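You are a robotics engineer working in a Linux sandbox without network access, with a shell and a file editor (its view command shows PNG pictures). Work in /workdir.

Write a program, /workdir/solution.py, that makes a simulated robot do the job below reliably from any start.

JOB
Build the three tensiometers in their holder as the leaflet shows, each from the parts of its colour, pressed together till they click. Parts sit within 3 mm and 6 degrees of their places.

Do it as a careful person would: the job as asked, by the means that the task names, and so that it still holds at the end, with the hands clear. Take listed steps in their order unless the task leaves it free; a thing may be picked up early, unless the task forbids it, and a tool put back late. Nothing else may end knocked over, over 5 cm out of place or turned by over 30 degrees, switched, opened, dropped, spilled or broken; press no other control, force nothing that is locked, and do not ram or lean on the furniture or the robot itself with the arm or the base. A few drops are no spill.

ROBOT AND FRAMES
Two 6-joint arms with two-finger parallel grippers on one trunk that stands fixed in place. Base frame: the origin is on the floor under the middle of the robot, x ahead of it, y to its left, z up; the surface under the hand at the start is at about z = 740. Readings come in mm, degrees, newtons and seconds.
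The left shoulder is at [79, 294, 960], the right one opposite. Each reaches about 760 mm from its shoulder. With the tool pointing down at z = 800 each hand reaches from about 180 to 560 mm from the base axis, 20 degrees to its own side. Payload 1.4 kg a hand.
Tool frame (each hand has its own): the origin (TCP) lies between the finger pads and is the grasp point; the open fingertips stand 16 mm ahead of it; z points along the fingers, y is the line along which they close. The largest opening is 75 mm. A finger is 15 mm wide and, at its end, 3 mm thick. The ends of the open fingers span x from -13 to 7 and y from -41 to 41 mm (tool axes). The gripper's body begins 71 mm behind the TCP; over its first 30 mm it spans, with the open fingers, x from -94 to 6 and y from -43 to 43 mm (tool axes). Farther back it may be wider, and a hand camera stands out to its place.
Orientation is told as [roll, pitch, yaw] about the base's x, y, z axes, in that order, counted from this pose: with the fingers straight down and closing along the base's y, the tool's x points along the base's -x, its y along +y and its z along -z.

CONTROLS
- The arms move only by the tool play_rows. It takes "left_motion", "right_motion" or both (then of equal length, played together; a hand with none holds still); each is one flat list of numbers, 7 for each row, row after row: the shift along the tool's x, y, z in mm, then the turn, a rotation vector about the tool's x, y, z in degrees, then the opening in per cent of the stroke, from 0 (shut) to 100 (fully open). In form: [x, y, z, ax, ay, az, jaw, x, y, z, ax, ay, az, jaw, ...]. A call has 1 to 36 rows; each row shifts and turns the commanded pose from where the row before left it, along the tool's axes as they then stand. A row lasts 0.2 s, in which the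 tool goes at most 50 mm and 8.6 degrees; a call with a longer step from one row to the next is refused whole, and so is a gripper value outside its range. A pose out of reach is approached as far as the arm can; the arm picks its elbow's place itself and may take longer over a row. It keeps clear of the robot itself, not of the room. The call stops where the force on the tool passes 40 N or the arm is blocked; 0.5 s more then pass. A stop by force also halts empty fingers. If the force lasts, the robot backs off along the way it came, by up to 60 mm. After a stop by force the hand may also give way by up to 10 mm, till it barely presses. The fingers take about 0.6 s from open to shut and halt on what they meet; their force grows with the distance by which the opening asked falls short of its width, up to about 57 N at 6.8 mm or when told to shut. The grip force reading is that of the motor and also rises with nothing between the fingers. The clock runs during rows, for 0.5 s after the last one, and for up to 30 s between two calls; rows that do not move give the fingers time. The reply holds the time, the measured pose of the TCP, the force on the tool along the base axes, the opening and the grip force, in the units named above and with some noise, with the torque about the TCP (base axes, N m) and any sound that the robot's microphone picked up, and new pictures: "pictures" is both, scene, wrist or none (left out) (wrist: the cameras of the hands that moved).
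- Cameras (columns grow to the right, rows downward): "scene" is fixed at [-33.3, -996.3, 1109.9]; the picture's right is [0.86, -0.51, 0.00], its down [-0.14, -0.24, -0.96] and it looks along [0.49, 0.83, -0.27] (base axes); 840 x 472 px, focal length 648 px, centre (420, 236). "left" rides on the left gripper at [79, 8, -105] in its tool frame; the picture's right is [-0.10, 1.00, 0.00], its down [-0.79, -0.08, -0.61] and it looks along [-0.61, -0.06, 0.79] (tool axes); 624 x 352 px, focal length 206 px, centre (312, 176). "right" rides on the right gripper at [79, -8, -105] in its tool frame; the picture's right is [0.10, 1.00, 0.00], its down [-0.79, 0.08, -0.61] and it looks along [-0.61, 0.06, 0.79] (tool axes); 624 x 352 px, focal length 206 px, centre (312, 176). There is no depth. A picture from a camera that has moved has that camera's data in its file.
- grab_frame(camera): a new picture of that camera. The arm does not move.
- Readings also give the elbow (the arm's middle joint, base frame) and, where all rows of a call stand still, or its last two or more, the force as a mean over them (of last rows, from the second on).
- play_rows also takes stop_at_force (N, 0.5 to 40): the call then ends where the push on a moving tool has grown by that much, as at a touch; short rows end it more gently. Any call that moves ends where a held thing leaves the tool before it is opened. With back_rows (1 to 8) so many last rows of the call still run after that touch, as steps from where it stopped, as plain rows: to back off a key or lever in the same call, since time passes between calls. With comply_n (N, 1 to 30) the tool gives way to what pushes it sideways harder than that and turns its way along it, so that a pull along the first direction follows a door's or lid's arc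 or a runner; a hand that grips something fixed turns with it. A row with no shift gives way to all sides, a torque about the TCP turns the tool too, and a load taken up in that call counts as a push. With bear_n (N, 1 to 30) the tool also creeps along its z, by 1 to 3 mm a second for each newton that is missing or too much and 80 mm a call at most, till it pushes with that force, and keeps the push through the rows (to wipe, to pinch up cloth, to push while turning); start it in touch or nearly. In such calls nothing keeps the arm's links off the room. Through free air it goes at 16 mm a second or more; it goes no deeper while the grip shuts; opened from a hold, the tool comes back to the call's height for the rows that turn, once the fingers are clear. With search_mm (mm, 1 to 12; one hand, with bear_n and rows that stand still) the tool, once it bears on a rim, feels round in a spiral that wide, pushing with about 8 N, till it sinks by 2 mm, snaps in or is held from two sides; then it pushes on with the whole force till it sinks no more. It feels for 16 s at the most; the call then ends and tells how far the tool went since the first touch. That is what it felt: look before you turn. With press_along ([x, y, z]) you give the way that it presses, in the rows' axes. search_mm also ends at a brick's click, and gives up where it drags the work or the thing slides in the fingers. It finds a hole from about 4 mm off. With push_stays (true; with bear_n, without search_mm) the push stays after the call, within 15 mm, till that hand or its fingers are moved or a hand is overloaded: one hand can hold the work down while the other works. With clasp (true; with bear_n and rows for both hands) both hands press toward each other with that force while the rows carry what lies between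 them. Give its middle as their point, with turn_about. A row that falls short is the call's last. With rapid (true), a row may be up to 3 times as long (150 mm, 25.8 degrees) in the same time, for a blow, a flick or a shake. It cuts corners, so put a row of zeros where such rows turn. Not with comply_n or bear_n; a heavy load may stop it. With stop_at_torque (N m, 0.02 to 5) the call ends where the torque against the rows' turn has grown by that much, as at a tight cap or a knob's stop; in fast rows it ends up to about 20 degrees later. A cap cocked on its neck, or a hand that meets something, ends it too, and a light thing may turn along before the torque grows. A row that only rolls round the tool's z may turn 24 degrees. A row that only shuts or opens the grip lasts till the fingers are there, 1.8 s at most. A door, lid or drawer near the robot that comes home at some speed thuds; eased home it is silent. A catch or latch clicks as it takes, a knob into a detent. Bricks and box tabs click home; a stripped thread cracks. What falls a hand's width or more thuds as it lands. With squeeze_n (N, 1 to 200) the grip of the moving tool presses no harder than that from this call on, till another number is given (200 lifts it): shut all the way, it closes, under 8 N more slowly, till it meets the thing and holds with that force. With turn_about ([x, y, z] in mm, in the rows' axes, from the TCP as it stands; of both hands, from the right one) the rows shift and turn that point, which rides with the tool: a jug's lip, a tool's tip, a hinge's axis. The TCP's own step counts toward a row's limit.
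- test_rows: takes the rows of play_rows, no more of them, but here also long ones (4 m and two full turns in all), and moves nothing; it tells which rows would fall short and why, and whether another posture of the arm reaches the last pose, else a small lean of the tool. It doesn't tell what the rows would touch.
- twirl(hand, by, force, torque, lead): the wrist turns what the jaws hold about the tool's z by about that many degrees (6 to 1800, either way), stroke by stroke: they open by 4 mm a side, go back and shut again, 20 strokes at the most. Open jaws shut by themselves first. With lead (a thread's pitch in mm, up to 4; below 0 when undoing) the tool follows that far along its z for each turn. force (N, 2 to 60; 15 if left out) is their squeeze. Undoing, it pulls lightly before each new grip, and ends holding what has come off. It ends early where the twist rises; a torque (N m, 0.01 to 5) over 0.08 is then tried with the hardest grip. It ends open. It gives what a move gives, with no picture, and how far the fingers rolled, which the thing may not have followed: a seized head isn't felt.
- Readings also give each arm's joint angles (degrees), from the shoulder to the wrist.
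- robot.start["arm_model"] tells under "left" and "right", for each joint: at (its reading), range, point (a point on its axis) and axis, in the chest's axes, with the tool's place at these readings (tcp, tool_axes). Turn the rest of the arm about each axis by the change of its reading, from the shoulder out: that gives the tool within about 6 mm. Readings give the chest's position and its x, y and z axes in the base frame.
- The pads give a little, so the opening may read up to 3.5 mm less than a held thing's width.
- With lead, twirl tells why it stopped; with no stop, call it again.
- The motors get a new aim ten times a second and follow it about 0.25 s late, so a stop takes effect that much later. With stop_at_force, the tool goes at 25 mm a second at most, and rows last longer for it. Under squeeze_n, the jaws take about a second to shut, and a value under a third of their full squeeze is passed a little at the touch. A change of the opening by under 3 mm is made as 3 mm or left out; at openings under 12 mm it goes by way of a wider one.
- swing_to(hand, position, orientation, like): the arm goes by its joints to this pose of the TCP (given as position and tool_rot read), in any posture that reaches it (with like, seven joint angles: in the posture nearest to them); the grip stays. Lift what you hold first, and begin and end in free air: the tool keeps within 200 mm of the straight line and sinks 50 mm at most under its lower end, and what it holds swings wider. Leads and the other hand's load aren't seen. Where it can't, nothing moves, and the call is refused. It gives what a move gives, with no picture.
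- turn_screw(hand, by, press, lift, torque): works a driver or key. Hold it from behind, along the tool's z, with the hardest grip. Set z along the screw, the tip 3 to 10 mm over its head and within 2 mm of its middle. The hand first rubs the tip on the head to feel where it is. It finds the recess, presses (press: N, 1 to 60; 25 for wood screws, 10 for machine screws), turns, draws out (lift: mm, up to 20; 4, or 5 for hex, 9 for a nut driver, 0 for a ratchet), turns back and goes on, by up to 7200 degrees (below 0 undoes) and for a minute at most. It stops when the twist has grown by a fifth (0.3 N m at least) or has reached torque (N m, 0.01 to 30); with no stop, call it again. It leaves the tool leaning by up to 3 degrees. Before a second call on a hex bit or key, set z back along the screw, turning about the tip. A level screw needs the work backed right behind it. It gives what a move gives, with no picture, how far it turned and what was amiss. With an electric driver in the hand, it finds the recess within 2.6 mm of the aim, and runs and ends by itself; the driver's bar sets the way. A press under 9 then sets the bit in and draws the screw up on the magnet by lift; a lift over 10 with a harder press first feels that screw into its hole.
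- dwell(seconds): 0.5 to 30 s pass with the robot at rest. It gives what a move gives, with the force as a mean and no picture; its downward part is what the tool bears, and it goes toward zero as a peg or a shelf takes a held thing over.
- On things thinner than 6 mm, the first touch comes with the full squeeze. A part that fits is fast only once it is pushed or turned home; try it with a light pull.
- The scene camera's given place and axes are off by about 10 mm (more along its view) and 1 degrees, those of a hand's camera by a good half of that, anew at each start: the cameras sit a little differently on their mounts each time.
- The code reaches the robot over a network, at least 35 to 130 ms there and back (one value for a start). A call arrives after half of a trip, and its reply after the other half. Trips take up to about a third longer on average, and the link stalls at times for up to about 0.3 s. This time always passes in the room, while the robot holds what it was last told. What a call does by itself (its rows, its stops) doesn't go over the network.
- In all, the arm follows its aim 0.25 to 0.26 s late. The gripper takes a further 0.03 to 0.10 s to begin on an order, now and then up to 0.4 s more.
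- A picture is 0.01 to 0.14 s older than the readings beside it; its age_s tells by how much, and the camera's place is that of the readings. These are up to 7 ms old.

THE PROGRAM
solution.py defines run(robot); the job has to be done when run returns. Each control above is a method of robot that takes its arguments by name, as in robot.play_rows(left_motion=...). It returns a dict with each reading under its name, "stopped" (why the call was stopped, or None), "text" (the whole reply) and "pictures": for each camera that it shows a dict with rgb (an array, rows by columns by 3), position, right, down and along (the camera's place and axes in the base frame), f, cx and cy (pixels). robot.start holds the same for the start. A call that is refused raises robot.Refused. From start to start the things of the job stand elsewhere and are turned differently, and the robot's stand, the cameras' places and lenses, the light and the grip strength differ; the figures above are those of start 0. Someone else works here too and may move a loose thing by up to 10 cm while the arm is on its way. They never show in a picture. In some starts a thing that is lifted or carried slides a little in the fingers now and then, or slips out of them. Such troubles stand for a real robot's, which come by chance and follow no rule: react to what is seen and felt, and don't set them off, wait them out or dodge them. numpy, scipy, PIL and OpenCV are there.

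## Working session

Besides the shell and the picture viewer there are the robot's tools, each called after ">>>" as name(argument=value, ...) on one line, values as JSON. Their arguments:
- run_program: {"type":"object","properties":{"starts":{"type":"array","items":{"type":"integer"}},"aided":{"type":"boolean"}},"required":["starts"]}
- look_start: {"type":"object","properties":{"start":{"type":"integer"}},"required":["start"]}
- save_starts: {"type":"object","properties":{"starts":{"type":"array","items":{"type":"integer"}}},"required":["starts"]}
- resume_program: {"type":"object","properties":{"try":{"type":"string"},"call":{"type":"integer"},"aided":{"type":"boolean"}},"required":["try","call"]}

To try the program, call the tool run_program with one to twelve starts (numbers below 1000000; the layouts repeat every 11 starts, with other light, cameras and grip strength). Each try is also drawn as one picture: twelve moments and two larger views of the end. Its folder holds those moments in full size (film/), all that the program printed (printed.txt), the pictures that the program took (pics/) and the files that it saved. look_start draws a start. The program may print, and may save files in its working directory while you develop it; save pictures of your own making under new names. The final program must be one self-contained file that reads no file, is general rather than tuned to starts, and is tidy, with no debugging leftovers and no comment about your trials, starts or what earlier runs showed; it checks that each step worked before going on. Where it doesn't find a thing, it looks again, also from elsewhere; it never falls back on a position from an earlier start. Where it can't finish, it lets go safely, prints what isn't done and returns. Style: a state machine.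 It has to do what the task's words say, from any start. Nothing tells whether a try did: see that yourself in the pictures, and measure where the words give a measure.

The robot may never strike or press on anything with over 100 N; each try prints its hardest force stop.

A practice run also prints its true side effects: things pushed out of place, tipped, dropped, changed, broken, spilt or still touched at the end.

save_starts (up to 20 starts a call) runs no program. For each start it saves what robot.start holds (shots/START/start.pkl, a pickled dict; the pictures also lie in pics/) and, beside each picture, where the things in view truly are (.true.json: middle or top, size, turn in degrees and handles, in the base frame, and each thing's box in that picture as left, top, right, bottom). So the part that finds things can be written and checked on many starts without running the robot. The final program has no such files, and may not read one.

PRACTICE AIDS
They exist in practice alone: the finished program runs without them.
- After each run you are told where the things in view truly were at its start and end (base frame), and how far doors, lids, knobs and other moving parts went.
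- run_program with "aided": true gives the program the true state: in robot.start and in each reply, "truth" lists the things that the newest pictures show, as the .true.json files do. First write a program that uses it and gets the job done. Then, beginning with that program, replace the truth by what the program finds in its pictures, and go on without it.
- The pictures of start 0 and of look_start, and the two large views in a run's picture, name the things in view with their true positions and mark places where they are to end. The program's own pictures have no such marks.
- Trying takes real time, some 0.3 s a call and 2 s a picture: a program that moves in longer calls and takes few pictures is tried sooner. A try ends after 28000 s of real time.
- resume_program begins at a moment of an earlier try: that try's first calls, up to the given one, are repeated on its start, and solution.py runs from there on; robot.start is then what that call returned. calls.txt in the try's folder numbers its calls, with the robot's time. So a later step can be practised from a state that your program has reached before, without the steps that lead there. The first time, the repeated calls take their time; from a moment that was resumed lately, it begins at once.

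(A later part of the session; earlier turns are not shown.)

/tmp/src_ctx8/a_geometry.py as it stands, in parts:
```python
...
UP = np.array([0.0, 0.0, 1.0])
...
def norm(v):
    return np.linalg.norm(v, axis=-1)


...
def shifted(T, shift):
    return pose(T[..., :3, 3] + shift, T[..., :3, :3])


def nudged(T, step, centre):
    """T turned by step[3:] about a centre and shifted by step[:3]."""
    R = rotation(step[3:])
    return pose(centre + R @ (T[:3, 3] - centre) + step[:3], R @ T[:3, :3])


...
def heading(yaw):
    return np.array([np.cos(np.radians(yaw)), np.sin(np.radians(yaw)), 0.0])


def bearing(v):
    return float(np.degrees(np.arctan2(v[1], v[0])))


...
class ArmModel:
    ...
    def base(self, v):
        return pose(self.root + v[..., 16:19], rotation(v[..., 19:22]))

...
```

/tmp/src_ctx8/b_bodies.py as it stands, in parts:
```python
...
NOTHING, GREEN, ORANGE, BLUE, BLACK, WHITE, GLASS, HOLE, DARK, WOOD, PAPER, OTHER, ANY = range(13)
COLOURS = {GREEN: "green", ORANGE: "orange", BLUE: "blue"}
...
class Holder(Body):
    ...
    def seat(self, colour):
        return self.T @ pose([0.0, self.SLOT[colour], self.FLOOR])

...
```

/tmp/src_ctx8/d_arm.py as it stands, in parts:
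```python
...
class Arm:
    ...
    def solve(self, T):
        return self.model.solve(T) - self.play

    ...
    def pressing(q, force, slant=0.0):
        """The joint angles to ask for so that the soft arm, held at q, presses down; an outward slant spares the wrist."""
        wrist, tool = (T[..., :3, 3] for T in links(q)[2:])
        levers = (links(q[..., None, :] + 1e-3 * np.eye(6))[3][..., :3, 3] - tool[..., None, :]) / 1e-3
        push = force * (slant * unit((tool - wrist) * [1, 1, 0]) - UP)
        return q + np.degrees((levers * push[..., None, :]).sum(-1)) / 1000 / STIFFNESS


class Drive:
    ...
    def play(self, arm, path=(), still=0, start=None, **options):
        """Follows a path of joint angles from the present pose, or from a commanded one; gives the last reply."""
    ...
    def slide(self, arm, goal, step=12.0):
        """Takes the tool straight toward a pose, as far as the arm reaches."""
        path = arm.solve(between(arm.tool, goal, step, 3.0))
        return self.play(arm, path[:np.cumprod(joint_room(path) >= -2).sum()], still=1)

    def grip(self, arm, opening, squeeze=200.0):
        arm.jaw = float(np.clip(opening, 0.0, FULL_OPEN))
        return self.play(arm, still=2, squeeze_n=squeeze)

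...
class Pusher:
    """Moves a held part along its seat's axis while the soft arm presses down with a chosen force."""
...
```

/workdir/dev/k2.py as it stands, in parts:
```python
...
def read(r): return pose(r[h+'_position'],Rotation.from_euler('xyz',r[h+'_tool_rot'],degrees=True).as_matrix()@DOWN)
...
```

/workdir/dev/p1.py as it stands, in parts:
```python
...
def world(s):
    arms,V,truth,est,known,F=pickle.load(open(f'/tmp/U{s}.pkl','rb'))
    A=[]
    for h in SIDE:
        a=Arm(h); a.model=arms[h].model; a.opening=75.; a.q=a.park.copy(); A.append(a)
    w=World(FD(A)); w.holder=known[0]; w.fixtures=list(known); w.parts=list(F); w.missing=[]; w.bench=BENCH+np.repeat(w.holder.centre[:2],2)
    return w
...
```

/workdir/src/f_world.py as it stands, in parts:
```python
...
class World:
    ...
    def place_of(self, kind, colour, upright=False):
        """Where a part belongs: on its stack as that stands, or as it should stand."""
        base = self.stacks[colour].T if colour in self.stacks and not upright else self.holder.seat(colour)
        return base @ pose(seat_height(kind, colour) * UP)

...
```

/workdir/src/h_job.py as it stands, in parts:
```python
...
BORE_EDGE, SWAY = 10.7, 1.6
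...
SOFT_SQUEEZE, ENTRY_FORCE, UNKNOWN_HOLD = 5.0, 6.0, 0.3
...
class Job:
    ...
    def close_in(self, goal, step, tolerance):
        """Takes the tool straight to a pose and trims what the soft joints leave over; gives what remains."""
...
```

```bash
cd /workdir; tail -14 runs/043_start82/log.txt | cut -c1-140; awk '/^\[525 .*approach/,/^\[555 .*approach/' runs/042_start82/dev.txt | cut -c1-130 | tail -20; sed -n 546,555p runs/042_start82/log.txt | cut -c1-140; sed -n '/^class Holder/,/^class Rack/p' src/b_bodies.py
```

```text
506 965.8 right 2 [500.8, -19.6, 942.6] [-0.9, -33.0, 38.5] w 46.8 g 55.0 F [4.2, 2.2, 24.4] snap 
507 968.4 right 10 [507.5, -14.6, 957.2] [-1.4, -35.9, 38.7] w 46.8 g 55.3 F [-1.2, -1.1, 1.6]  
508 969.4 right 2 [507.5, -14.6, 957.1] [-1.4, -35.9, 38.7] w 46.8 g 54.8 F [-1.6, -1.8, 1.6]  
509 970.4 right 2 [508.7, -14.1, 957.4] [-1.5, -36.3, 38.8] w 47.1 g 8.3 F [0.4, 0.7, 0.8]  
510 971.4 right 2 [508.7, -14.0, 957.4] [-1.5, -36.3, 38.8] w 47.1 g 8.0 F [2.1, 0.3, 1.1]  
511 977.5 right 27 [513.0, -11.7, 957.3] [-1.4, -37.1, 38.8] w 47.1 g 8.3 F [4.1, 2.0, 1.0]  
512 978.4 right 2 [513.0, -11.7, 957.3] [-1.4, -37.1, 38.8] w 47.1 g 8.1 F [3.8, 2.4, 1.9]  
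513 979.5 right 2 [512.5, -12.0, 956.9] [-1.4, -37.2, 38.7] w 47.1 g 7.9 F [-7.9, -4.4, -4.1]  
514 980.6 right 2 [512.6, -12.0, 957.2] [-1.4, -37.2, 38.8] w 47.1 g 8.4 F [-2.6, -1.1, -1.6]  
515 981.9 right 2 [512.6, -11.9, 957.3] [-1.4, -37.2, 38.8] w 62.3 g 0.1 F [-1.4, 0.0, 0.2]  
516 983.9 right 7 [483.9, -37.3, 1007.7] [-1.4, -36.8, 38.5] w 62.3 g 0.1 F [0.1, -0.1, -0.5]  
517 984.9 right 2 [484.0, -37.2, 1007.8] [-1.4, -36.8, 38.5] w 62.3 g 0.0 F [1.1, -0.4, -0.6]  
518 985.9 right 2 [484.0, -37.2, 1007.9] [-1.4, -36.8, 38.5] w 62.3 g 0.1 F [1.2, 0.7, -1.9]  
519 987.3 right 2 [484.0, -37.2, 1008.0] [-1.4, -36.8, 38.5] w 62.3 g 0.0 F [1.1, 1.3, 0.1]  
   look 97 target [112 119] c [ 513.4 -107.9  862. ] t0.3 load 0.63 d [-1.1 -0.3  0.2 -1.7] lean 36
   look 98 target [127 137] c [ 513.4 -107.9  861.9] t0.4 load 0.66 d [-0.7 -0.3 -0.1 -1.5] lean 36
[539 1026s r1253] enter 
      push 6.5 0N h 6.7 [ 0.6  0.  -0.   0.1  0.2  0.1] [1. 0. 1.]   
      push 1.7 0N h 2.5 [ 2.4  0.8 -0.   0.2 -0.3  0. ] [4. 2. 4.]   
      push 0.0 0N h 2.4 [ 2.6  1.3 -0.   0.4 -0.6  0.1] [4. 1. 5.]   
[542 1029s r1257] press 
      push 0.0 4N h 0.5 [-0.4  0.4  0.   0.3  0.4  0.1] [3. 1. 8.]   
      push 0.0 8N h -0.9 [-2.2  1.1  0.   0.3  0.5  0.1] [ 2.  1. 10.]   
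      push 0.0 12N h -1.9 [-3.8  1.   0.  -0.   1.3  0.2] [-3. -0. 10.]   
      push 0.0 16N h -2.9 [-4.6 -0.1  0.1 -0.   1.6  0.2] [ 2.  1. 15.]   
      push 0.0 20N h -4.6 [-6.7 -0.2  0.1 -0.3  2.2  0.4] [-1. -1. 17.] snap  
      push 0.0 0N h -0.6 [-2.8  0.7  0.   0.5  0.8  0.3] [-4. -1.  1.]   
[548 1036s r1267] plumb 
[552 1044s r1279] leave 
[554 1048s r1281] verify 
   look 99 target [ 93 106] c [ 512.9 -107.4  861.7] t0.7
   check 41/73 share 0.69 at 0 [-0.4 -0.8  2.5] 2.6
[555 1049s r1283] choose 
[555 1049s r1283] approach blue gauge at [ 572. -330.  758.] t1 right lean 38 h22 cost 1.4 open 62 -> STACK
546 1032.7 right 2 [509.8, -107.7, 990.9] [-0.4, -35.1, 28.6] w 46.8 g 55.0 F [1.5, 1.1, 15.3]  
547 1033.7 right 2 [507.7, -107.9, 989.2] [-0.4, -34.5, 28.8] w 46.8 g 54.7 F [-0.9, -0.7, 16.7] snap 
548 1035.5 right 6 [511.7, -106.9, 993.2] [-0.3, -36.1, 28.7] w 46.8 g 54.8 F [-4.0, -1.3, 1.0]  
549 1036.5 right 2 [512.0, -105.3, 993.5] [-0.5, -36.2, 28.9] w 47.1 g 7.4 F [-4.1, -1.2, 0.4]  
550 1042.5 right 27 [515.6, -104.9, 994.0] [-0.6, -36.8, 28.8] w 47.1 g 7.3 F [3.7, 2.2, 2.7]  
551 1043.5 right 2 [515.1, -106.3, 994.0] [-0.9, -36.6, 28.7] w 47.1 g 6.9 F [-1.6, -0.2, -1.5]  
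552 1044.5 right 2 [514.9, -106.7, 994.0] [-0.9, -36.6, 28.7] w 47.1 g 6.9 F [3.1, 0.9, 1.9]  
553 1045.9 right 2 [514.6, -108.3, 993.6] [-1.6, -36.7, 29.1] w 62.0 g 0.0 F [-0.1, -0.2, -1.2]  
554 1047.9 right 7 [481.2, -130.9, 1045.2] [-2.0, -36.4, 29.2] w 62.0 g 0.1 F [3.4, 1.5, 2.5]  
555 1048.9 right 2 [481.2, -131.0, 1045.2] [-2.0, -36.4, 29.2] w 62.0 g 0.0 F [3.5, 2.2, 1.9]  
class Holder(Body):
    """The holder; its frame is on the bench under the middle hole, x away from the colour marks."""

    middle = np.array([0.0, 0.0, 25.0])
    size = 165.0
    TOP, HOLE_RADIUS, FLOOR = 44.0, 11.5, 12.0
    SLOT = {GREEN: 95.0, ORANGE: 0.0, BLUE: -95.0}
    BLOCK = ((-25.0, -135.0, BOARD), (25.0, 135.0, TOP))
    PLATE_MARK, FACE_MARK, MARK_HALF = (-42.0, -28.0), (16.0, 39.0), 22.0
    MARK = np.array([-29.0, 0.0, 21.0])

    def solids(self):
        return [Box(self.T, *self.BLOCK, DARK), Box(self.T, (-45, -140, 0), (30, 140, BOARD)),
                Box(self.T, (-16, -163, 0), (10, 163, 8))]

    def seat(self, colour):
        return self.T @ pose([0.0, self.SLOT[colour], self.FLOOR])

    def cast(self, eye, rays):
        depth, surface = super().cast(eye, rays)
        x, y, z = carry(inverse(self.T), eye + np.minimum(depth, 1e5)[:, None] * rays).T
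        on_plate = (np.abs(z - BOARD) < 0.01) & (x > self.PLATE_MARK[0]) & (x < self.PLATE_MARK[1])
        on_face = (np.abs(x - self.BLOCK[0][0]) < 0.01) & (z > self.FACE_MARK[0]) & (z < self.FACE_MARK[1])
        for colour, slot in self.SLOT.items():
            surface[(on_plate | on_face) & (np.abs(y - slot) < self.MARK_HALF)] = colour
            surface[(np.abs(z - self.TOP) < 0.01) & (np.hypot(x, y - slot) < self.HOLE_RADIUS)] = HOLE
        return depth, surface

    def edges(self, eye, step):
        found = box_samples(*self.BLOCK, 2 * step, DARK)
        (x0, x1), (z0, z1), face = self.PLATE_MARK, self.FACE_MARK, self.BLOCK[0][0]
        for colour, slot in self.SLOT.items():
            a, b = slot - self.MARK_HALF, slot + self.MARK_HALF
            found += loop_samples([(x0, a, BOARD), (x1, a, BOARD), (x1, b, BOARD), (x0, b, BOARD)], 2 * step, colour)
            found += loop_samples([(face, a, z0), (face, a, z1), (face, b, z1), (face, b, z0)], 2 * step, colour)
            found.append(circle_samples(np.array([0, slot, self.TOP]), self.HOLE_RADIUS, 1.5 * step, HOLE))
        return found


class Rack(Body):
```

```bash
cd /workdir; cat > /tmp/plumb_lib.py <<'EOF'
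import io,contextlib
def quiet(f,*a):
    with contextlib.redirect_stdout(io.StringIO()): return f(*a)
def truth(y=-205):
    job.drive.play(job.arm,still=1,pictures='wrist')
    t={x['name'][-5:]:x for x in S['truth'] if abs(x['centre'][0]-515)<20 and abs(x['centre'][1]-y)<20}
    return np.array(t['gauge']['centre'])-[514.7,y,1022]
def advance(step):
    state=job.choose; job.arm=job.drive.arms[1]
    while not (state.__name__=='plumb' and job.todo[0]==step): state=quiet(state)
def trial(variant,e,twist):
    arm,drive=job.arm,job.drive; foot=job.world.holder.seat(BLUE)[:3,3]
    upright=nudged(nudged(base,np.r_[0,0,0,np.degrees([-e[1]/270,e[0]/270]),0],foot),np.r_[0,0,0,twist,0],base[:3,3])
    drive.slide(arm,base,3.0); job.close_in(base,3.0,1.0)
    drive.grip(arm,0,200.0)
    p=Pusher(drive,arm,upright); quiet(p.go,0.0,20.0); quiet(p.go,0.0)
    variant(arm,drive,upright,foot,p)
    held=truth()
    drive.grip(arm,62); drive.play(arm,still=3)
    return held,truth()
def spiral(upright,foot,amp=SWAY,end=.4,n=24):
    leans = np.r_[amp / 2, np.linspace(amp, end, n)]
    return np.array([nudged(upright, np.r_[0, 0, 0, lean * heading(36 * k)], foot) for k, lean in enumerate(leans)]+[upright])
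def v0(arm,drive,upright,foot,p):
    drive.grip(arm,0,SOFT_SQUEEZE)
    drive.play(arm,arm.solve(spiral(upright,foot)),still=1,start=p.commanded); job.close_in(upright,3.0,1.2)
def down(F,sq=SOFT_SQUEEZE,amp=SWAY):
    def v(arm,drive,upright,foot,p):
        drive.grip(arm,0,sq)
        drive.play(arm,arm.pressing(arm.solve(spiral(upright,foot,amp)),F),still=1,start=p.commanded)
    return v
def cases():
    rnd=np.random.default_rng(1)
    return [(3*heading(45*k)[:2],1.2*heading(rnd.uniform(0,360))[:2]) for k in range(8)]
def test(name,variant):
    R=[trial(variant,e,t) for e,t in cases()]
    print(name,'held',' '.join('%.0f,%.0f'%tuple(h[:2]) for h,f in R),'| final',' '.join('%.1f'%norm(f[:2]) for h,f in R),'| rms %.2f'%np.sqrt(np.mean([norm(f[:2])**2 for h,f in R])),'z',max(f[2] for h,f in R),flush=True)
EOF
cat > /tmp/exp.py <<'EOF'
exec(open('/tmp/plumb_lib.py').read(),globals())
advance(('gauge',BLUE)); base=job.pusher.seated; print('calls',S['calls'])
v0(job.arm,job.drive,base,job.world.holder.seat(BLUE)[:3,3],job.pusher); print(truth()); job.drive.grip(job.arm,62); print(truth())
test('v0',v0); test('down3',down(3.0)); test('v1N',down(0.0,1.0)); test('down2,2N',down(2.0,2.0))
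EOF
```

```text
(no output)
```

>>> resume_program(try="042_start82", call=471, aided=true)

```text
start 82: the program ran to its end; ended at 1755 s after 497 calls; force stops 0; side effects: none; picture: runs/044_start82/film.png
truly, at the start (base frame, mm): ceramic cup middle [565.0, 130.0, 778.0], turned -130.0 degrees; drip collar middle [312.0, -115.0, 746.0], turned 20.0 degrees; ceramic cup middle [473.0, 79.0, 778.0], turned 175.0 degrees; drip collar middle [389.0, -56.0, 746.0], turned -132.0 degrees; ceramic cup middle [351.0, 306.0, 778.0], turned -35.0 degrees; drip collar middle [407.0, 47.0, 746.0], turned 109.0 degrees; shaft middle [460.0, 372.0, 751.0], turned 48.0 degrees; sight tube middle [356.0, -563.0, 753.0], turned 46.0 degrees; vacuum gauge middle [343.0, -494.0, 757.0], turned 100.0 degrees; shaft middle [505.0, 205.0, 807.0], turned -90.0 degrees; sight tube middle [357.0, -79.0, 753.0], turned 4.0 degrees; vacuum gauge middle [413.0, -401.0, 769.0], turned 53.0 degrees; shaft middle [505.0, 287.0, 827.0], turned -90.0 degrees; sight tube middle [340.0, -325.0, 753.0], turned -152.0 degrees; vacuum gauge middle [573.0, -332.0, 757.0], turned -133.0 degrees; cup rack middle [460.0, 205.0, 757.0], turned -90.0 degrees
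truly, at the end (base frame, mm): ceramic cup middle [514.0, -15.0, 790.0], turned -148.0 degrees; drip collar middle [515.0, -15.0, 842.0], turned 13.0 degrees; ceramic cup middle [515.0, -110.0, 790.0], turned 167.0 degrees; drip collar middle [514.0, -205.0, 842.0], turned -135.0 degrees; ceramic cup middle [515.0, -205.0, 790.0], turned -117.0 degrees; drip collar middle [515.0, -110.0, 842.0], turned 80.0 degrees; shaft middle [514.0, -15.0, 853.0], turned 163.0 degrees; sight tube middle [514.0, -15.0, 906.0], turned -149.0 degrees; vacuum gauge middle [514.0, -15.0, 942.0], turned -179.0 degrees; shaft middle [515.0, -110.0, 873.0], turned -118.0 degrees; sight tube middle [515.0, -110.0, 946.0], turned 23.0 degrees; vacuum gauge middle [515.0, -110.0, 982.0], turned 105.0 degrees; shaft middle [515.0, -205.0, 893.0], turned -123.0 degrees; sight tube middle [515.0, -205.0, 986.0], turned 79.0 degrees; vacuum gauge middle [515.0, -205.0, 1022.0], turned -103.0 degrees; cup rack middle [460.0, 205.0, 757.0], turned -90.0 degrees
calls 572
[1.3 1.  0. ]
[0.3 0.  0. ]
v0 held 3,2 5,2 4,3 -1,3 -3,2 -3,0 0,-2 0,-1 | final 3.9 5.3 2.3 0.3 0.3 0.3 1.0 0.3 | rms 2.49 z 0.0
down3 held 5,3 1,2 1,3 -1,2 -3,1 -3,-1 3,-2 1,-1 | final 0.3 0.3 1.0 0.3 0.3 0.3 1.0 0.3 | rms 0.58 z 0.0
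v1N held 3,2 5,2 6,4 5,4 1,3 -3,-1 1,-1 1,-1 | final 4.5 4.4 7.5 5.9 1.0 0.3 1.0 0.3 | rms 4.06 z 0.0
down2,2N held 4,2 3,2 1,2 -1,2 -5,0 -3,-1 0,-2 2,0 | final 0.3 1.6 0.3 0.3 1.3 1.3 1.0 0.3 | rms 0.97 z 0.0
END real 768 calls 968
```

```bash
cd /workdir; cat > /tmp/exp.py <<'EOF'
exec(open('/tmp/plumb_lib.py').read(),globals())
def eased(F,Fend):
    def v(arm,drive,upright,foot,p):
        drive.grip(arm,0,SOFT_SQUEEZE); path=spiral(upright,foot); path=np.vstack([path,path[-1:]])
        drive.play(arm,arm.pressing(arm.solve(path),np.r_[[F]*(len(path)-1),Fend][:,None]),still=1,start=p.commanded)
    return v
def cases():
    rnd=np.random.default_rng(2)
    return [(4*heading(30*k)[:2],1.5*heading(rnd.uniform(0,360))[:2]) for k in range(12)]
advance(('gauge',BLUE)); base=job.pusher.seated; print('calls',S['calls'])
v0(job.arm,job.drive,base,job.world.holder.seat(BLUE)[:3,3],job.pusher); print(truth()); job.drive.grip(job.arm,62); print(truth())
test('3,3',eased(3,3)); test('3,0',eased(3,0)); test('4.5,1',eased(4.5,1)); test('4.5,4.5',eased(4.5,4.5)); test('v0',v0)
EOF
```

```text
(no output)
```

>>> resume_program(try="042_start82", call=471, aided=true)

```text
start 82: the program ran to its end; ended at 2316 s after 848 calls; force stops 0; side effects: none; picture: runs/045_start82/film.png
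truly, at the start (base frame, mm): ceramic cup middle [565.0, 130.0, 778.0], turned -130.0 degrees; drip collar middle [312.0, -115.0, 746.0], turned 20.0 degrees; ceramic cup middle [473.0, 79.0, 778.0], turned 175.0 degrees; drip collar middle [389.0, -56.0, 746.0], turned -132.0 degrees; ceramic cup middle [351.0, 306.0, 778.0], turned -35.0 degrees; drip collar middle [407.0, 47.0, 746.0], turned 109.0 degrees; shaft middle [460.0, 372.0, 751.0], turned 48.0 degrees; sight tube middle [356.0, -563.0, 753.0], turned 46.0 degrees; vacuum gauge middle [343.0, -494.0, 757.0], turned 100.0 degrees; shaft middle [505.0, 205.0, 807.0], turned -90.0 degrees; sight tube middle [357.0, -79.0, 753.0], turned 4.0 degrees; vacuum gauge middle [413.0, -401.0, 769.0], turned 53.0 degrees; shaft middle [505.0, 287.0, 827.0], turned -90.0 degrees; sight tube middle [340.0, -325.0, 753.0], turned -152.0 degrees; vacuum gauge middle [573.0, -332.0, 757.0], turned -133.0 degrees; cup rack middle [460.0, 205.0, 757.0], turned -90.0 degrees
truly, at the end (base frame, mm): ceramic cup middle [515.0, -15.0, 790.0], turned -148.0 degrees; drip collar middle [515.0, -14.0, 842.0], turned 13.0 degrees; ceramic cup middle [515.0, -110.0, 790.0], turned 167.0 degrees; drip collar middle [513.0, -207.0, 842.0], turned -143.0 degrees; ceramic cup middle [515.0, -205.0, 790.0], turned -128.0 degrees; drip collar middle [515.0, -109.0, 842.0], turned 80.0 degrees; shaft middle [515.0, -14.0, 853.0], turned 163.0 degrees; sight tube middle [514.0, -13.0, 906.0], turned -149.0 degrees; vacuum gauge middle [514.0, -13.0, 942.0], turned -178.0 degrees; shaft middle [515.0, -109.0, 873.0], turned -118.0 degrees; sight tube middle [514.0, -108.0, 946.0], turned 23.0 degrees; vacuum gauge middle [514.0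, -107.0, 982.0], turned 106.0 degrees; shaft middle [513.0, -209.0, 893.0], turned -131.0 degrees; sight tube middle [512.0, -213.0, 986.0], turned 76.0 degrees; vacuum gauge middle [511.0, -214.0, 1022.0], turned -105.0 degrees; cup rack middle [460.0, 205.0, 757.0], turned -90.0 degrees
calls 600
[1.3 1.  0. ]
[0.3 0.  0. ]
3,3 held 5,-1 5,2 3,3 1,3 -1,5 -4,3 -2,-1 -4,-5 -5,-5 -8,-5 -10,-6 -7,-6 | final 0.3 0.3 0.3 0.7 0.3 0.3 0.7 5.7 9.8 11.4 11.4 11.2 | rms 6.55 z 0.0
3,0 held -7,-4 -7,-2 -7,0 -9,-1 -11,0 -14,-3 -14,-4 -13,-5 -13,-5 -12,-7 -11,-7 -9,-6 | final 10.6 9.8 10.7 10.7 11.9 13.0 13.3 12.7 13.1 12.8 12.8 11.4 | rms 11.97 z 0.0
4.5,1 held -8,-5 -9,-3 -11,-2 -10,-1 -10,0 -12,-2 -12,-4 -13,-6 -12,-7 -12,-7 -10,-6 -9,-6 | final 12.8 11.8 10.9 9.8 10.7 10.9 12.7 12.8 12.8 12.8 12.8 12.8 | rms 12.00 z 0.0
4.5,4.5 held -9,-5 -9,-2 -10,-1 -8,-1 -11,1 -12,-1 -12,-6 -13,-6 -13,-6 -12,-7 -12,-6 -10,-6 | final 12.0 12.3 9.8 8.7 10.7 10.7 12.8 12.8 12.8 12.8 12.8 12.8 | rms 11.82 z 0.0
v0 held -8,-5 -5,-1 1,3 2,3 -2,7 -3,4 -3,-1 -2,-4 -5,-5 -8,-5 -8,-5 -4,-6 | final 9.2 0.3 3.3 0.3 10.1 3.0 1.0 3.4 8.4 10.0 9.2 9.7 | rms 6.90 z 0.0
END real 1509 calls 1319
```

```bash
cd /workdir; cat >> /tmp/plumb_lib.py <<'EOF'
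last=[np.zeros(3)]
def trial(variant,e,twist):
    arm,drive=job.arm,job.drive; foot=job.world.holder.seat(COL)[:3,3]
    lean=lambda e: nudged(base,np.r_[0,0,0,np.degrees([-e[1]/H,e[0]/H]),0],foot)
    upright=nudged(lean(e),np.r_[0,0,0,twist,0],base[:3,3])
    job.close_in(lean(last[0]),3.0,0.7)
    drive.grip(arm,0,200.0)
    p=Pusher(drive,arm,upright); quiet(p.go,0.0,20.0); quiet(p.go,0.0)
    variant(arm,drive,upright,foot,p)
    held=truth(Y,Z)
    drive.grip(arm,62); drive.play(arm,still=3); last[0]=truth(Y,Z)
    return held,last[0]
def truth(y,z):
    job.drive.play(job.arm,still=1,pictures='wrist')
    t={x['name'][-5:]:x for x in S['truth'] if abs(x['centre'][0]-515)<20 and abs(x['centre'][1]-y)<20}
    return np.array(t['gauge']['centre'])-[514.7,y,z]
def eased(F,Fend,amp=SWAY):
    def v(arm,drive,upright,foot,p):
        drive.grip(arm,0,SOFT_SQUEEZE); path=spiral(upright,foot,amp); path=np.vstack([path,path[-1:]])
        drive.play(arm,arm.pressing(arm.solve(path),np.r_[[F]*(len(path)-1),Fend][:,None]),still=1,start=p.commanded)
    return v
def begin(col,y,z):
    global COL,Y,Z,H,base
    COL,Y,Z,H=col,y,z,z-752
    advance(('gauge',col)); base=job.pusher.seated; foot=job.world.holder.seat(COL)[:3,3]
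    eased(3,3)(job.arm,job.drive,base,foot,job.pusher); job.close_in(base,3.0,0.7); h=truth(Y,Z); job.drive.grip(job.arm,62); last[0]=truth(Y,Z); print('first',h,last[0])
    base=nudged(base,np.r_[0,0,0,np.degrees([h[1]/H,-h[0]/H]),0],foot)
EOF
cat > /tmp/exp.py <<'EOF'
exec(open('/tmp/plumb_lib.py').read(),globals())
def cases():
    rnd=np.random.default_rng(2)
    return [(2.8*heading(150*k)[:2],1.2*heading(rnd.uniform(0,360))[:2]) for k in range(12)]
begin(GREEN,-15,942)
test('3,3',eased(3,3)); test('3,0',eased(3,0)); test('5,5',eased(5,5)); test('3,3,a1.2',eased(3,3,1.2)); test('v0',v0)
EOF
```

```text
(no output)
```

>>> resume_program(try="042_start82", call=471, aided=true)

```text
start 82: the program ran to its end; ended at 2211 s after 796 calls; force stops 0; side effects: none; picture: runs/046_start82/film.png
truly, at the start (base frame, mm): ceramic cup middle [565.0, 130.0, 778.0], turned -130.0 degrees; drip collar middle [312.0, -115.0, 746.0], turned 20.0 degrees; ceramic cup middle [473.0, 79.0, 778.0], turned 175.0 degrees; drip collar middle [389.0, -56.0, 746.0], turned -132.0 degrees; ceramic cup middle [351.0, 306.0, 778.0], turned -35.0 degrees; drip collar middle [407.0, 47.0, 746.0], turned 109.0 degrees; shaft middle [460.0, 372.0, 751.0], turned 48.0 degrees; sight tube middle [356.0, -563.0, 753.0], turned 46.0 degrees; vacuum gauge middle [343.0, -494.0, 757.0], turned 100.0 degrees; shaft middle [505.0, 205.0, 807.0], turned -90.0 degrees; sight tube middle [357.0, -79.0, 753.0], turned 4.0 degrees; vacuum gauge middle [413.0, -401.0, 769.0], turned 53.0 degrees; shaft middle [505.0, 287.0, 827.0], turned -90.0 degrees; sight tube middle [340.0, -325.0, 753.0], turned -152.0 degrees; vacuum gauge middle [573.0, -332.0, 757.0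], turned -133.0 degrees; cup rack middle [460.0, 205.0, 757.0], turned -90.0 degrees
truly, at the end (base frame, mm): ceramic cup middle [515.0, -14.0, 790.0], turned -143.0 degrees; drip collar middle [515.0, -15.0, 842.0], turned 18.0 degrees; ceramic cup middle [515.0, -110.0, 790.0], turned 166.0 degrees; drip collar middle [515.0, -205.0, 842.0], turned -144.0 degrees; ceramic cup middle [515.0, -205.0, 790.0], turned -126.0 degrees; drip collar middle [515.0, -110.0, 842.0], turned 79.0 degrees; shaft middle [515.0, -14.0, 853.0], turned 168.0 degrees; sight tube middle [515.0, -14.0, 906.0], turned -144.0 degrees; vacuum gauge middle [515.0, -14.0, 942.0], turned -174.0 degrees; shaft middle [515.0, -110.0, 873.0], turned -119.0 degrees; sight tube middle [515.0, -110.0, 946.0], turned 22.0 degrees; vacuum gauge middle [413.0, -401.0, 769.0], turned 53.0 degrees; shaft middle [515.0, -205.0, 893.0], turned -132.0 degrees; sight tube middle [515.0, -205.0, 986.0], turned 70.0 degrees; vacuum gauge middle [573.0, -332.0, 757.0], turned -133.0 degrees; cup rack middle [460.0, 205.0, 757.0], turned -90.0 degrees
first [0.3 2.  0. ] [0.3 0.  0. ]
3,3 held 5,1 -1,3 0,-2 2,2 -3,0 2,1 -1,-1 3,-3 -2,0 -2,-1 1,3 -2,-3 | final 0.3 0.3 1.0 0.7 2.7 0.7 1.0 2.5 0.3 0.3 0.3 1.0 | rms 1.23 z 0.0
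3,0 held 4,-1 -2,1 1,-1 1,1 -4,-1 1,2 -2,-1 4,-2 -1,1 -1,-1 2,3 -4,-4 | final 3.3 0.3 0.3 0.7 0.3 1.0 1.0 1.0 0.3 0.3 0.3 1.0 | rms 1.16 z 0.0
5,5 held 1,-2 -4,0 -2,-3 1,0 -5,-1 2,2 -1,-2 5,-2 0,2 -2,-1 1,4 -2,-3 | final 2.4 0.3 1.0 1.0 1.7 0.3 1.0 0.7 0.3 0.3 0.3 1.0 | rms 1.08 z 0.0
3,3,a1.2 held 4,0 -1,2 1,-1 1,1 -1,0 1,2 -3,-2 5,-1 1,5 -2,-2 2,4 -2,-3 | final 1.6 0.3 0.3 1.0 0.3 0.3 0.3 5.4 5.2 0.3 3.0 1.0 | rms 2.42 z 0.0
v0 held 2,0 -1,1 0,-2 0,1 -3,0 0,1 -2,-1 3,-3 0,3 -1,-1 1,4 -1,-2 | final 1.3 0.3 0.3 0.7 0.3 0.3 1.0 0.7 1.6 0.3 3.0 1.0 | rms 1.19 z 0.0
END real 1257 calls 1267
```

```bash
cd /workdir; cat > /tmp/exp.py <<'EOF'
exec(open('/tmp/plumb_lib.py').read(),globals())
def cases():
    rnd=np.random.default_rng(3)
    return [(3.6*heading(157.5*k)[:2],1.2*heading(rnd.uniform(0,360))[:2]) for k in range(16)]
def var(F,amp,end,n):
    def v(arm,drive,upright,foot,p):
        drive.grip(arm,0,SOFT_SQUEEZE); path=spiral(upright,foot,amp,end,n); path=np.vstack([path,path[-1:]])
        drive.play(arm,arm.pressing(arm.solve(path),np.r_[[F]*(len(path)-1),0][:,None]),still=1,start=p.commanded)
        job.close_in(upright,3.0,1.2)
    return v
begin(BLUE,-205,1022)
test('v0',v0); test('0,2.2',var(0,2.2,.7,32)); test('4,2.2',var(4,2.2,.7,32)); test('4,1.6',var(4,1.6,.4,24))
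EOF
```

```text
(no output)
```

>>> resume_program(try="042_start82", call=471, aided=true)

```text
start 82: the program ran to its end; ended at 2506 s after 974 calls; force stops 0; side effects: none; picture: runs/047_start82/film.png
truly, at the start (base frame, mm): ceramic cup middle [565.0, 130.0, 778.0], turned -130.0 degrees; drip collar middle [312.0, -115.0, 746.0], turned 20.0 degrees; ceramic cup middle [473.0, 79.0, 778.0], turned 175.0 degrees; drip collar middle [389.0, -56.0, 746.0], turned -132.0 degrees; ceramic cup middle [351.0, 306.0, 778.0], turned -35.0 degrees; drip collar middle [407.0, 47.0, 746.0], turned 109.0 degrees; shaft middle [460.0, 372.0, 751.0], turned 48.0 degrees; sight tube middle [356.0, -563.0, 753.0], turned 46.0 degrees; vacuum gauge middle [343.0, -494.0, 757.0], turned 100.0 degrees; shaft middle [505.0, 205.0, 807.0], turned -90.0 degrees; sight tube middle [357.0, -79.0, 753.0], turned 4.0 degrees; vacuum gauge middle [413.0, -401.0, 769.0], turned 53.0 degrees; shaft middle [505.0, 287.0, 827.0], turned -90.0 degrees; sight tube middle [340.0, -325.0, 753.0], turned -152.0 degrees; vacuum gauge middle [573.0, -332.0, 757.0], turned -133.0 degrees; cup rack middle [460.0, 205.0, 757.0], turned -90.0 degrees
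truly, at the end (base frame, mm): ceramic cup middle [514.0, -15.0, 790.0], turned -148.0 degrees; drip collar middle [515.0, -15.0, 842.0], turned 12.0 degrees; ceramic cup middle [515.0, -110.0, 790.0], turned 166.0 degrees; drip collar middle [513.0, -206.0, 842.0], turned -137.0 degrees; ceramic cup middle [515.0, -205.0, 790.0], turned -121.0 degrees; drip collar middle [515.0, -110.0, 842.0], turned 79.0 degrees; shaft middle [515.0, -15.0, 853.0], turned 163.0 degrees; sight tube middle [515.0, -15.0, 906.0], turned -149.0 degrees; vacuum gauge middle [515.0, -15.0, 942.0], turned -178.0 degrees; shaft middle [515.0, -110.0, 873.0], turned -119.0 degrees; sight tube middle [515.0, -110.0, 946.0], turned 22.0 degrees; vacuum gauge middle [515.0, -110.0, 982.0], turned 106.0 degrees; shaft middle [513.0, -206.0, 893.0], turned -125.0 degrees; sight tube middle [512.0, -208.0, 986.0], turned 79.0 degrees; vacuum gauge middle [511.0, -208.0, 1022.0], turned -103.0 degrees; cup rack middle [460.0, 205.0, 757.0], turned -90.0 degrees
first [1.3 2.  0. ] [0.3 0.  0. ]
v0 held 4,-1 -3,1 2,-2 -2,5 0,-5 1,4 -4,-1 4,0 -4,1 4,-2 -4,3 1,-1 1,4 -2,-1 3,4 -4,-3 | final 4.4 0.3 0.3 4.0 1.0 3.3 0.3 2.5 0.3 4.4 0.3 0.3 0.3 0.3 0.3 1.0 | rms 2.17 z 0.0
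0,2.2 held 4,-1 -2,0 2,-2 -2,4 0,-5 0,4 -3,-1 4,0 -4,1 4,-2 -2,3 1,-1 0,4 -4,-3 2,3 -4,-2 | final 0.3 0.3 0.3 4.3 1.6 0.3 0.3 2.5 0.3 4.7 0.3 0.3 0.3 0.3 0.3 1.0 | rms 1.81 z 0.0
4,2.2 held 4,0 -3,1 2,-2 -2,4 0,-5 0,4 -3,-1 3,0 -4,0 3,-2 -3,3 1,-2 0,4 -2,-1 3,3 -3,-2 | final 3.4 0.3 0.3 0.3 3.4 2.1 1.2 1.0 2.1 3.9 0.3 0.3 3.0 0.3 0.3 0.3 | rms 1.94 z 0.0
4,1.6 held 4,-2 -3,1 2,-2 -2,5 0,-5 2,4 -3,-1 4,0 -4,0 2,-4 -3,4 2,-2 -1,5 -3,-2 2,2 -4,-3 | final 4.4 0.3 2.5 4.3 4.0 2.4 0.3 1.6 2.9 4.6 4.0 0.3 3.3 0.3 1.6 4.8 | rms 3.08 z 0.0
END real 1775 calls 1445
```

```bash
cd /workdir; cat > /tmp/exp.py <<'EOF'
exec(open('/tmp/plumb_lib.py').read(),globals())
def cases():
    rnd=np.random.default_rng(3)
    return [(3.6*heading(157.5*k)[:2],1.2*heading(rnd.uniform(0,360))[:2]) for k in range(16)]
def var(F,tw,amp=2.0):
    def v(arm,drive,upright,foot,p):
        drive.grip(arm,0,SOFT_SQUEEZE); turned=lambda a: nudged(upright,np.r_[0,0,0,0,0,a],foot)
        path=np.vstack([[turned(a) for a in np.linspace(0,tw,4)[1:]],spiral(turned(tw),foot,amp,.6,24),[turned(a) for a in np.linspace(tw,0,5)]])
        drive.play(arm,arm.pressing(arm.solve(path),np.r_[[F]*(len(path)-1),0][:,None]),still=1,start=p.commanded)
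        job.close_in(upright,3.0,1.2)
    return v
def drop(arm,drive,upright,foot,p):
    v0(arm,drive,upright,foot,p); job.close_in(shifted(upright,4*UP),3.0,1.5)
begin(BLUE,-205,1022)
test('tw10',var(0,10)); test('tw10,F3',var(3,10)); test('tw-6',var(0,-6)); test('drop',drop)
EOF
```

```text
(no output)
```

>>> resume_program(try="042_start82", call=471, aided=true)

```text
start 82: the program ran to its end; ended at 2587 s after 1029 calls; force stops 0; side effects: none; picture: runs/048_start82/film.png
truly, at the start (base frame, mm): ceramic cup middle [565.0, 130.0, 778.0], turned -130.0 degrees; drip collar middle [312.0, -115.0, 746.0], turned 20.0 degrees; ceramic cup middle [473.0, 79.0, 778.0], turned 175.0 degrees; drip collar middle [389.0, -56.0, 746.0], turned -132.0 degrees; ceramic cup middle [351.0, 306.0, 778.0], turned -35.0 degrees; drip collar middle [407.0, 47.0, 746.0], turned 109.0 degrees; shaft middle [460.0, 372.0, 751.0], turned 48.0 degrees; sight tube middle [356.0, -563.0, 753.0], turned 46.0 degrees; vacuum gauge middle [343.0, -494.0, 757.0], turned 100.0 degrees; shaft middle [505.0, 205.0, 807.0], turned -90.0 degrees; sight tube middle [357.0, -79.0, 753.0], turned 4.0 degrees; vacuum gauge middle [413.0, -401.0, 769.0], turned 53.0 degrees; shaft middle [505.0, 287.0, 827.0], turned -90.0 degrees; sight tube middle [340.0, -325.0, 753.0], turned -152.0 degrees; vacuum gauge middle [573.0, -332.0, 757.0], turned -133.0 degrees; cup rack middle [460.0, 205.0, 757.0], turned -90.0 degrees
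truly, at the end (base frame, mm): ceramic cup middle [515.0, -15.0, 790.0], turned -149.0 degrees; drip collar middle [515.0, -16.0, 842.0], turned 12.0 degrees; ceramic cup middle [515.0, -110.0, 790.0], turned 166.0 degrees; drip collar middle [514.0, -206.0, 842.0], turned -143.0 degrees; ceramic cup middle [515.0, -205.0, 790.0], turned -126.0 degrees; drip collar middle [515.0, -110.0, 842.0], turned 79.0 degrees; shaft middle [515.0, -15.0, 853.0], turned 162.0 degrees; sight tube middle [515.0, -15.0, 906.0], turned -150.0 degrees; vacuum gauge middle [515.0, -15.0, 942.0], turned -177.0 degrees; shaft middle [515.0, -109.0, 873.0], turned -119.0 degrees; sight tube middle [515.0, -109.0, 946.0], turned 22.0 degrees; vacuum gauge middle [514.0, -108.0, 982.0], turned 105.0 degrees; shaft middle [513.0, -206.0, 893.0], turned -131.0 degrees; sight tube middle [511.0, -208.0, 986.0], turned 71.0 degrees; vacuum gauge middle [511.0, -208.0, 1022.0], turned -111.0 degrees; cup rack middle [460.0, 205.0, 757.0], turned -90.0 degrees
first [-0.7  2.   0. ] [0.3 0.  0. ]
tw10 held 4,-2 -3,0 1,-3 -2,3 -2,-6 1,3 -3,-3 2,-2 -4,0 3,-4 -3,2 1,-3 -1,3 -1,-2 2,2 -3,-3 | final 3.9 0.3 0.3 3.4 1.0 0.3 1.3 1.6 0.3 3.8 0.3 0.3 0.3 0.3 3.0 1.0 | rms 1.90 z 0.0
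tw10,F3 held 5,-1 -3,0 2,-4 -1,4 0,-5 1,4 -3,-3 3,-2 -4,0 3,-3 -4,1 1,-1 0,3 -3,-2 2,2 -3,-4 | final 1.0 0.3 1.0 3.0 5.0 4.6 1.3 3.9 0.3 3.0 4.2 1.6 0.3 0.3 0.3 1.3 | rms 2.57 z 0.0
tw-6 held 3,-3 -4,0 3,-2 -3,4 0,-5 1,3 -4,-3 4,-1 -2,1 4,-3 -3,2 1,-2 0,4 -3,-3 2,2 -2,-3 | final 3.0 0.3 0.3 4.8 4.0 3.3 1.7 3.4 0.3 4.7 0.3 0.3 4.0 1.3 0.3 1.2 | rms 2.70 z 0.0
drop held 2,-3 -3,0 0,-3 -3,3 -1,-6 -1,2 -5,-3 1,-2 -5,-1 0,-5 -3,3 0,-2 -1,3 -2,-2 1,2 -4,-4 | final 3.0 1.2 0.3 1.2 1.0 1.3 1.0 0.3 2.5 4.1 0.3 0.3 0.3 1.3 0.3 4.8 | rms 2.00 z 0.0
END real 1609 calls 1500
```

```bash
cd /workdir; cat > /tmp/exp.py <<'EOF'
import io,contextlib
def quiet(f,*a):
    with contextlib.redirect_stdout(io.StringIO()): return f(*a)
w=job.world; job.arm=job.drive.arms[1]
for rep in range(2):
  for col in COLOURS:
    st=w.stacks[col]; job.views=[] if rep==0 else job.views[-1:]; out=[]; seat=w.holder.seat(col)
    for k in range(4):
        quiet(job.look_again,w.place_of('tube',col)[:3,3]-(60 if rep==0 else 110)*UP,st if k==0 else None)
        off=(w.place_of('gauge',col)-w.place_of('gauge',col,True))[:2,3]
        out.append('%s%+d %.1f,%.1f'%(job.arm.hand[0],bearing(st.centre-job.views[-1].eye),*off))
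    T=S['truth']; near=lambda name: [x['centre'] for x in T if name in x['name'] and norm(np.array(x['centre'])[:2]-seat[:2,3])<25]
    print(COLOURS[col],' | '.join(out),'truth',near('gauge'),near('cup'))
EOF
ls runs/042_start82/ck_059*; echo /workdir/runs/042_start82/ck_0591.pkl > /tmp/resume; tail -3 runs/042_start82/dev.txt
```

```text
runs/042_start82/ck_0591.pkl
[591 1109s r1343] choose 
[591 1109s r1343] finish 
END real 1345 calls 592
```

>>> resume_program(try="042_start82", call=591, aided=true)

```text
start 82: the program ran to its end; ended at 1299 s after 61 calls; force stops 0; side effects: none; picture: runs/049_start82/film.png
truly, at the start (base frame, mm): ceramic cup middle [565.0, 130.0, 778.0], turned -130.0 degrees; drip collar middle [312.0, -115.0, 746.0], turned 20.0 degrees; ceramic cup middle [473.0, 79.0, 778.0], turned 175.0 degrees; drip collar middle [389.0, -56.0, 746.0], turned -132.0 degrees; ceramic cup middle [351.0, 306.0, 778.0], turned -35.0 degrees; drip collar middle [407.0, 47.0, 746.0], turned 109.0 degrees; shaft middle [460.0, 372.0, 751.0], turned 48.0 degrees; sight tube middle [356.0, -563.0, 753.0], turned 46.0 degrees; vacuum gauge middle [343.0, -494.0, 757.0], turned 100.0 degrees; shaft middle [505.0, 205.0, 807.0], turned -90.0 degrees; sight tube middle [357.0, -79.0, 753.0], turned 4.0 degrees; vacuum gauge middle [413.0, -401.0, 769.0], turned 53.0 degrees; shaft middle [505.0, 287.0, 827.0], turned -90.0 degrees; sight tube middle [340.0, -325.0, 753.0], turned -152.0 degrees; vacuum gauge middle [573.0, -332.0, 757.0], turned -133.0 degrees; cup rack middle [460.0, 205.0, 757.0], turned -90.0 degrees
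truly, at the end (base frame, mm): ceramic cup middle [515.0, -15.0, 790.0], turned -147.0 degrees; drip collar middle [515.0, -14.0, 842.0], turned 14.0 degrees; ceramic cup middle [515.0, -110.0, 790.0], turned 167.0 degrees; drip collar middle [515.0, -205.0, 842.0], turned -144.0 degrees; ceramic cup middle [515.0, -205.0, 790.0], turned -126.0 degrees; drip collar middle [515.0, -109.0, 842.0], turned 79.0 degrees; shaft middle [515.0, -14.0, 853.0], turned 164.0 degrees; sight tube middle [514.0, -13.0, 906.0], turned -148.0 degrees; vacuum gauge middle [514.0, -12.0, 942.0], turned -177.0 degrees; shaft middle [515.0, -109.0, 873.0], turned -119.0 degrees; sight tube middle [514.0, -109.0, 946.0], turned 23.0 degrees; vacuum gauge middle [514.0, -108.0, 982.0], turned 105.0 degrees; shaft middle [515.0, -205.0, 893.0], turned -132.0 degrees; sight tube middle [515.0, -205.0, 986.0], turned 70.0 degrees; vacuum gauge middle [515.0, -205.0, 1022.0], turned -113.0 degrees; peg board middle [458.0, -402.0, 750.0], turned -91.0 degrees
green l-37 1.3,1.1 | r+34 -0.1,2.1 | l-37 -0.2,2.2 | l-87 -0.1,2.1 truth [[514.0, -12.0, 942.0]] [[515.0, -15.0, 790.0]]
orange l-45 -3.7,5.4 | r+24 -0.3,1.9 | r+0 -0.6,1.8 | r+25 -0.7,1.6 truth [[514.0, -108.0, 982.0]] [[515.0, -110.0, 790.0]]
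blue r+14 -3.5,-0.3 | l-50 -1.3,0.8 | r+39 -1.0,0.6 | r-10 -0.8,0.7 truth [[515.0, -205.0, 1022.0]] []
green l-37 -1.3,3.0 | l-87 -1.0,2.8 | r+9 -1.0,2.4 | l-63 -0.9,2.5 truth [[514.0, -12.0, 942.0]] [[515.0, -15.0, 790.0]]
orange l-20 -2.9,3.0 | r+24 -1.3,2.1 | r+0 -1.4,1.9 | l-44 -1.3,2.0 truth [[514.0, -108.0, 982.0]] [[515.0, -110.0, 790.0]]
blue r+15 -4.7,-0.4 | r+64 -1.4,0.5 | r-10 -1.3,1.1 | r+39 -1.3,1.0 truth [[515.0, -205.0, 1022.0]] [[515.0, -205.0, 790.0]]
END real 253 calls 652
```

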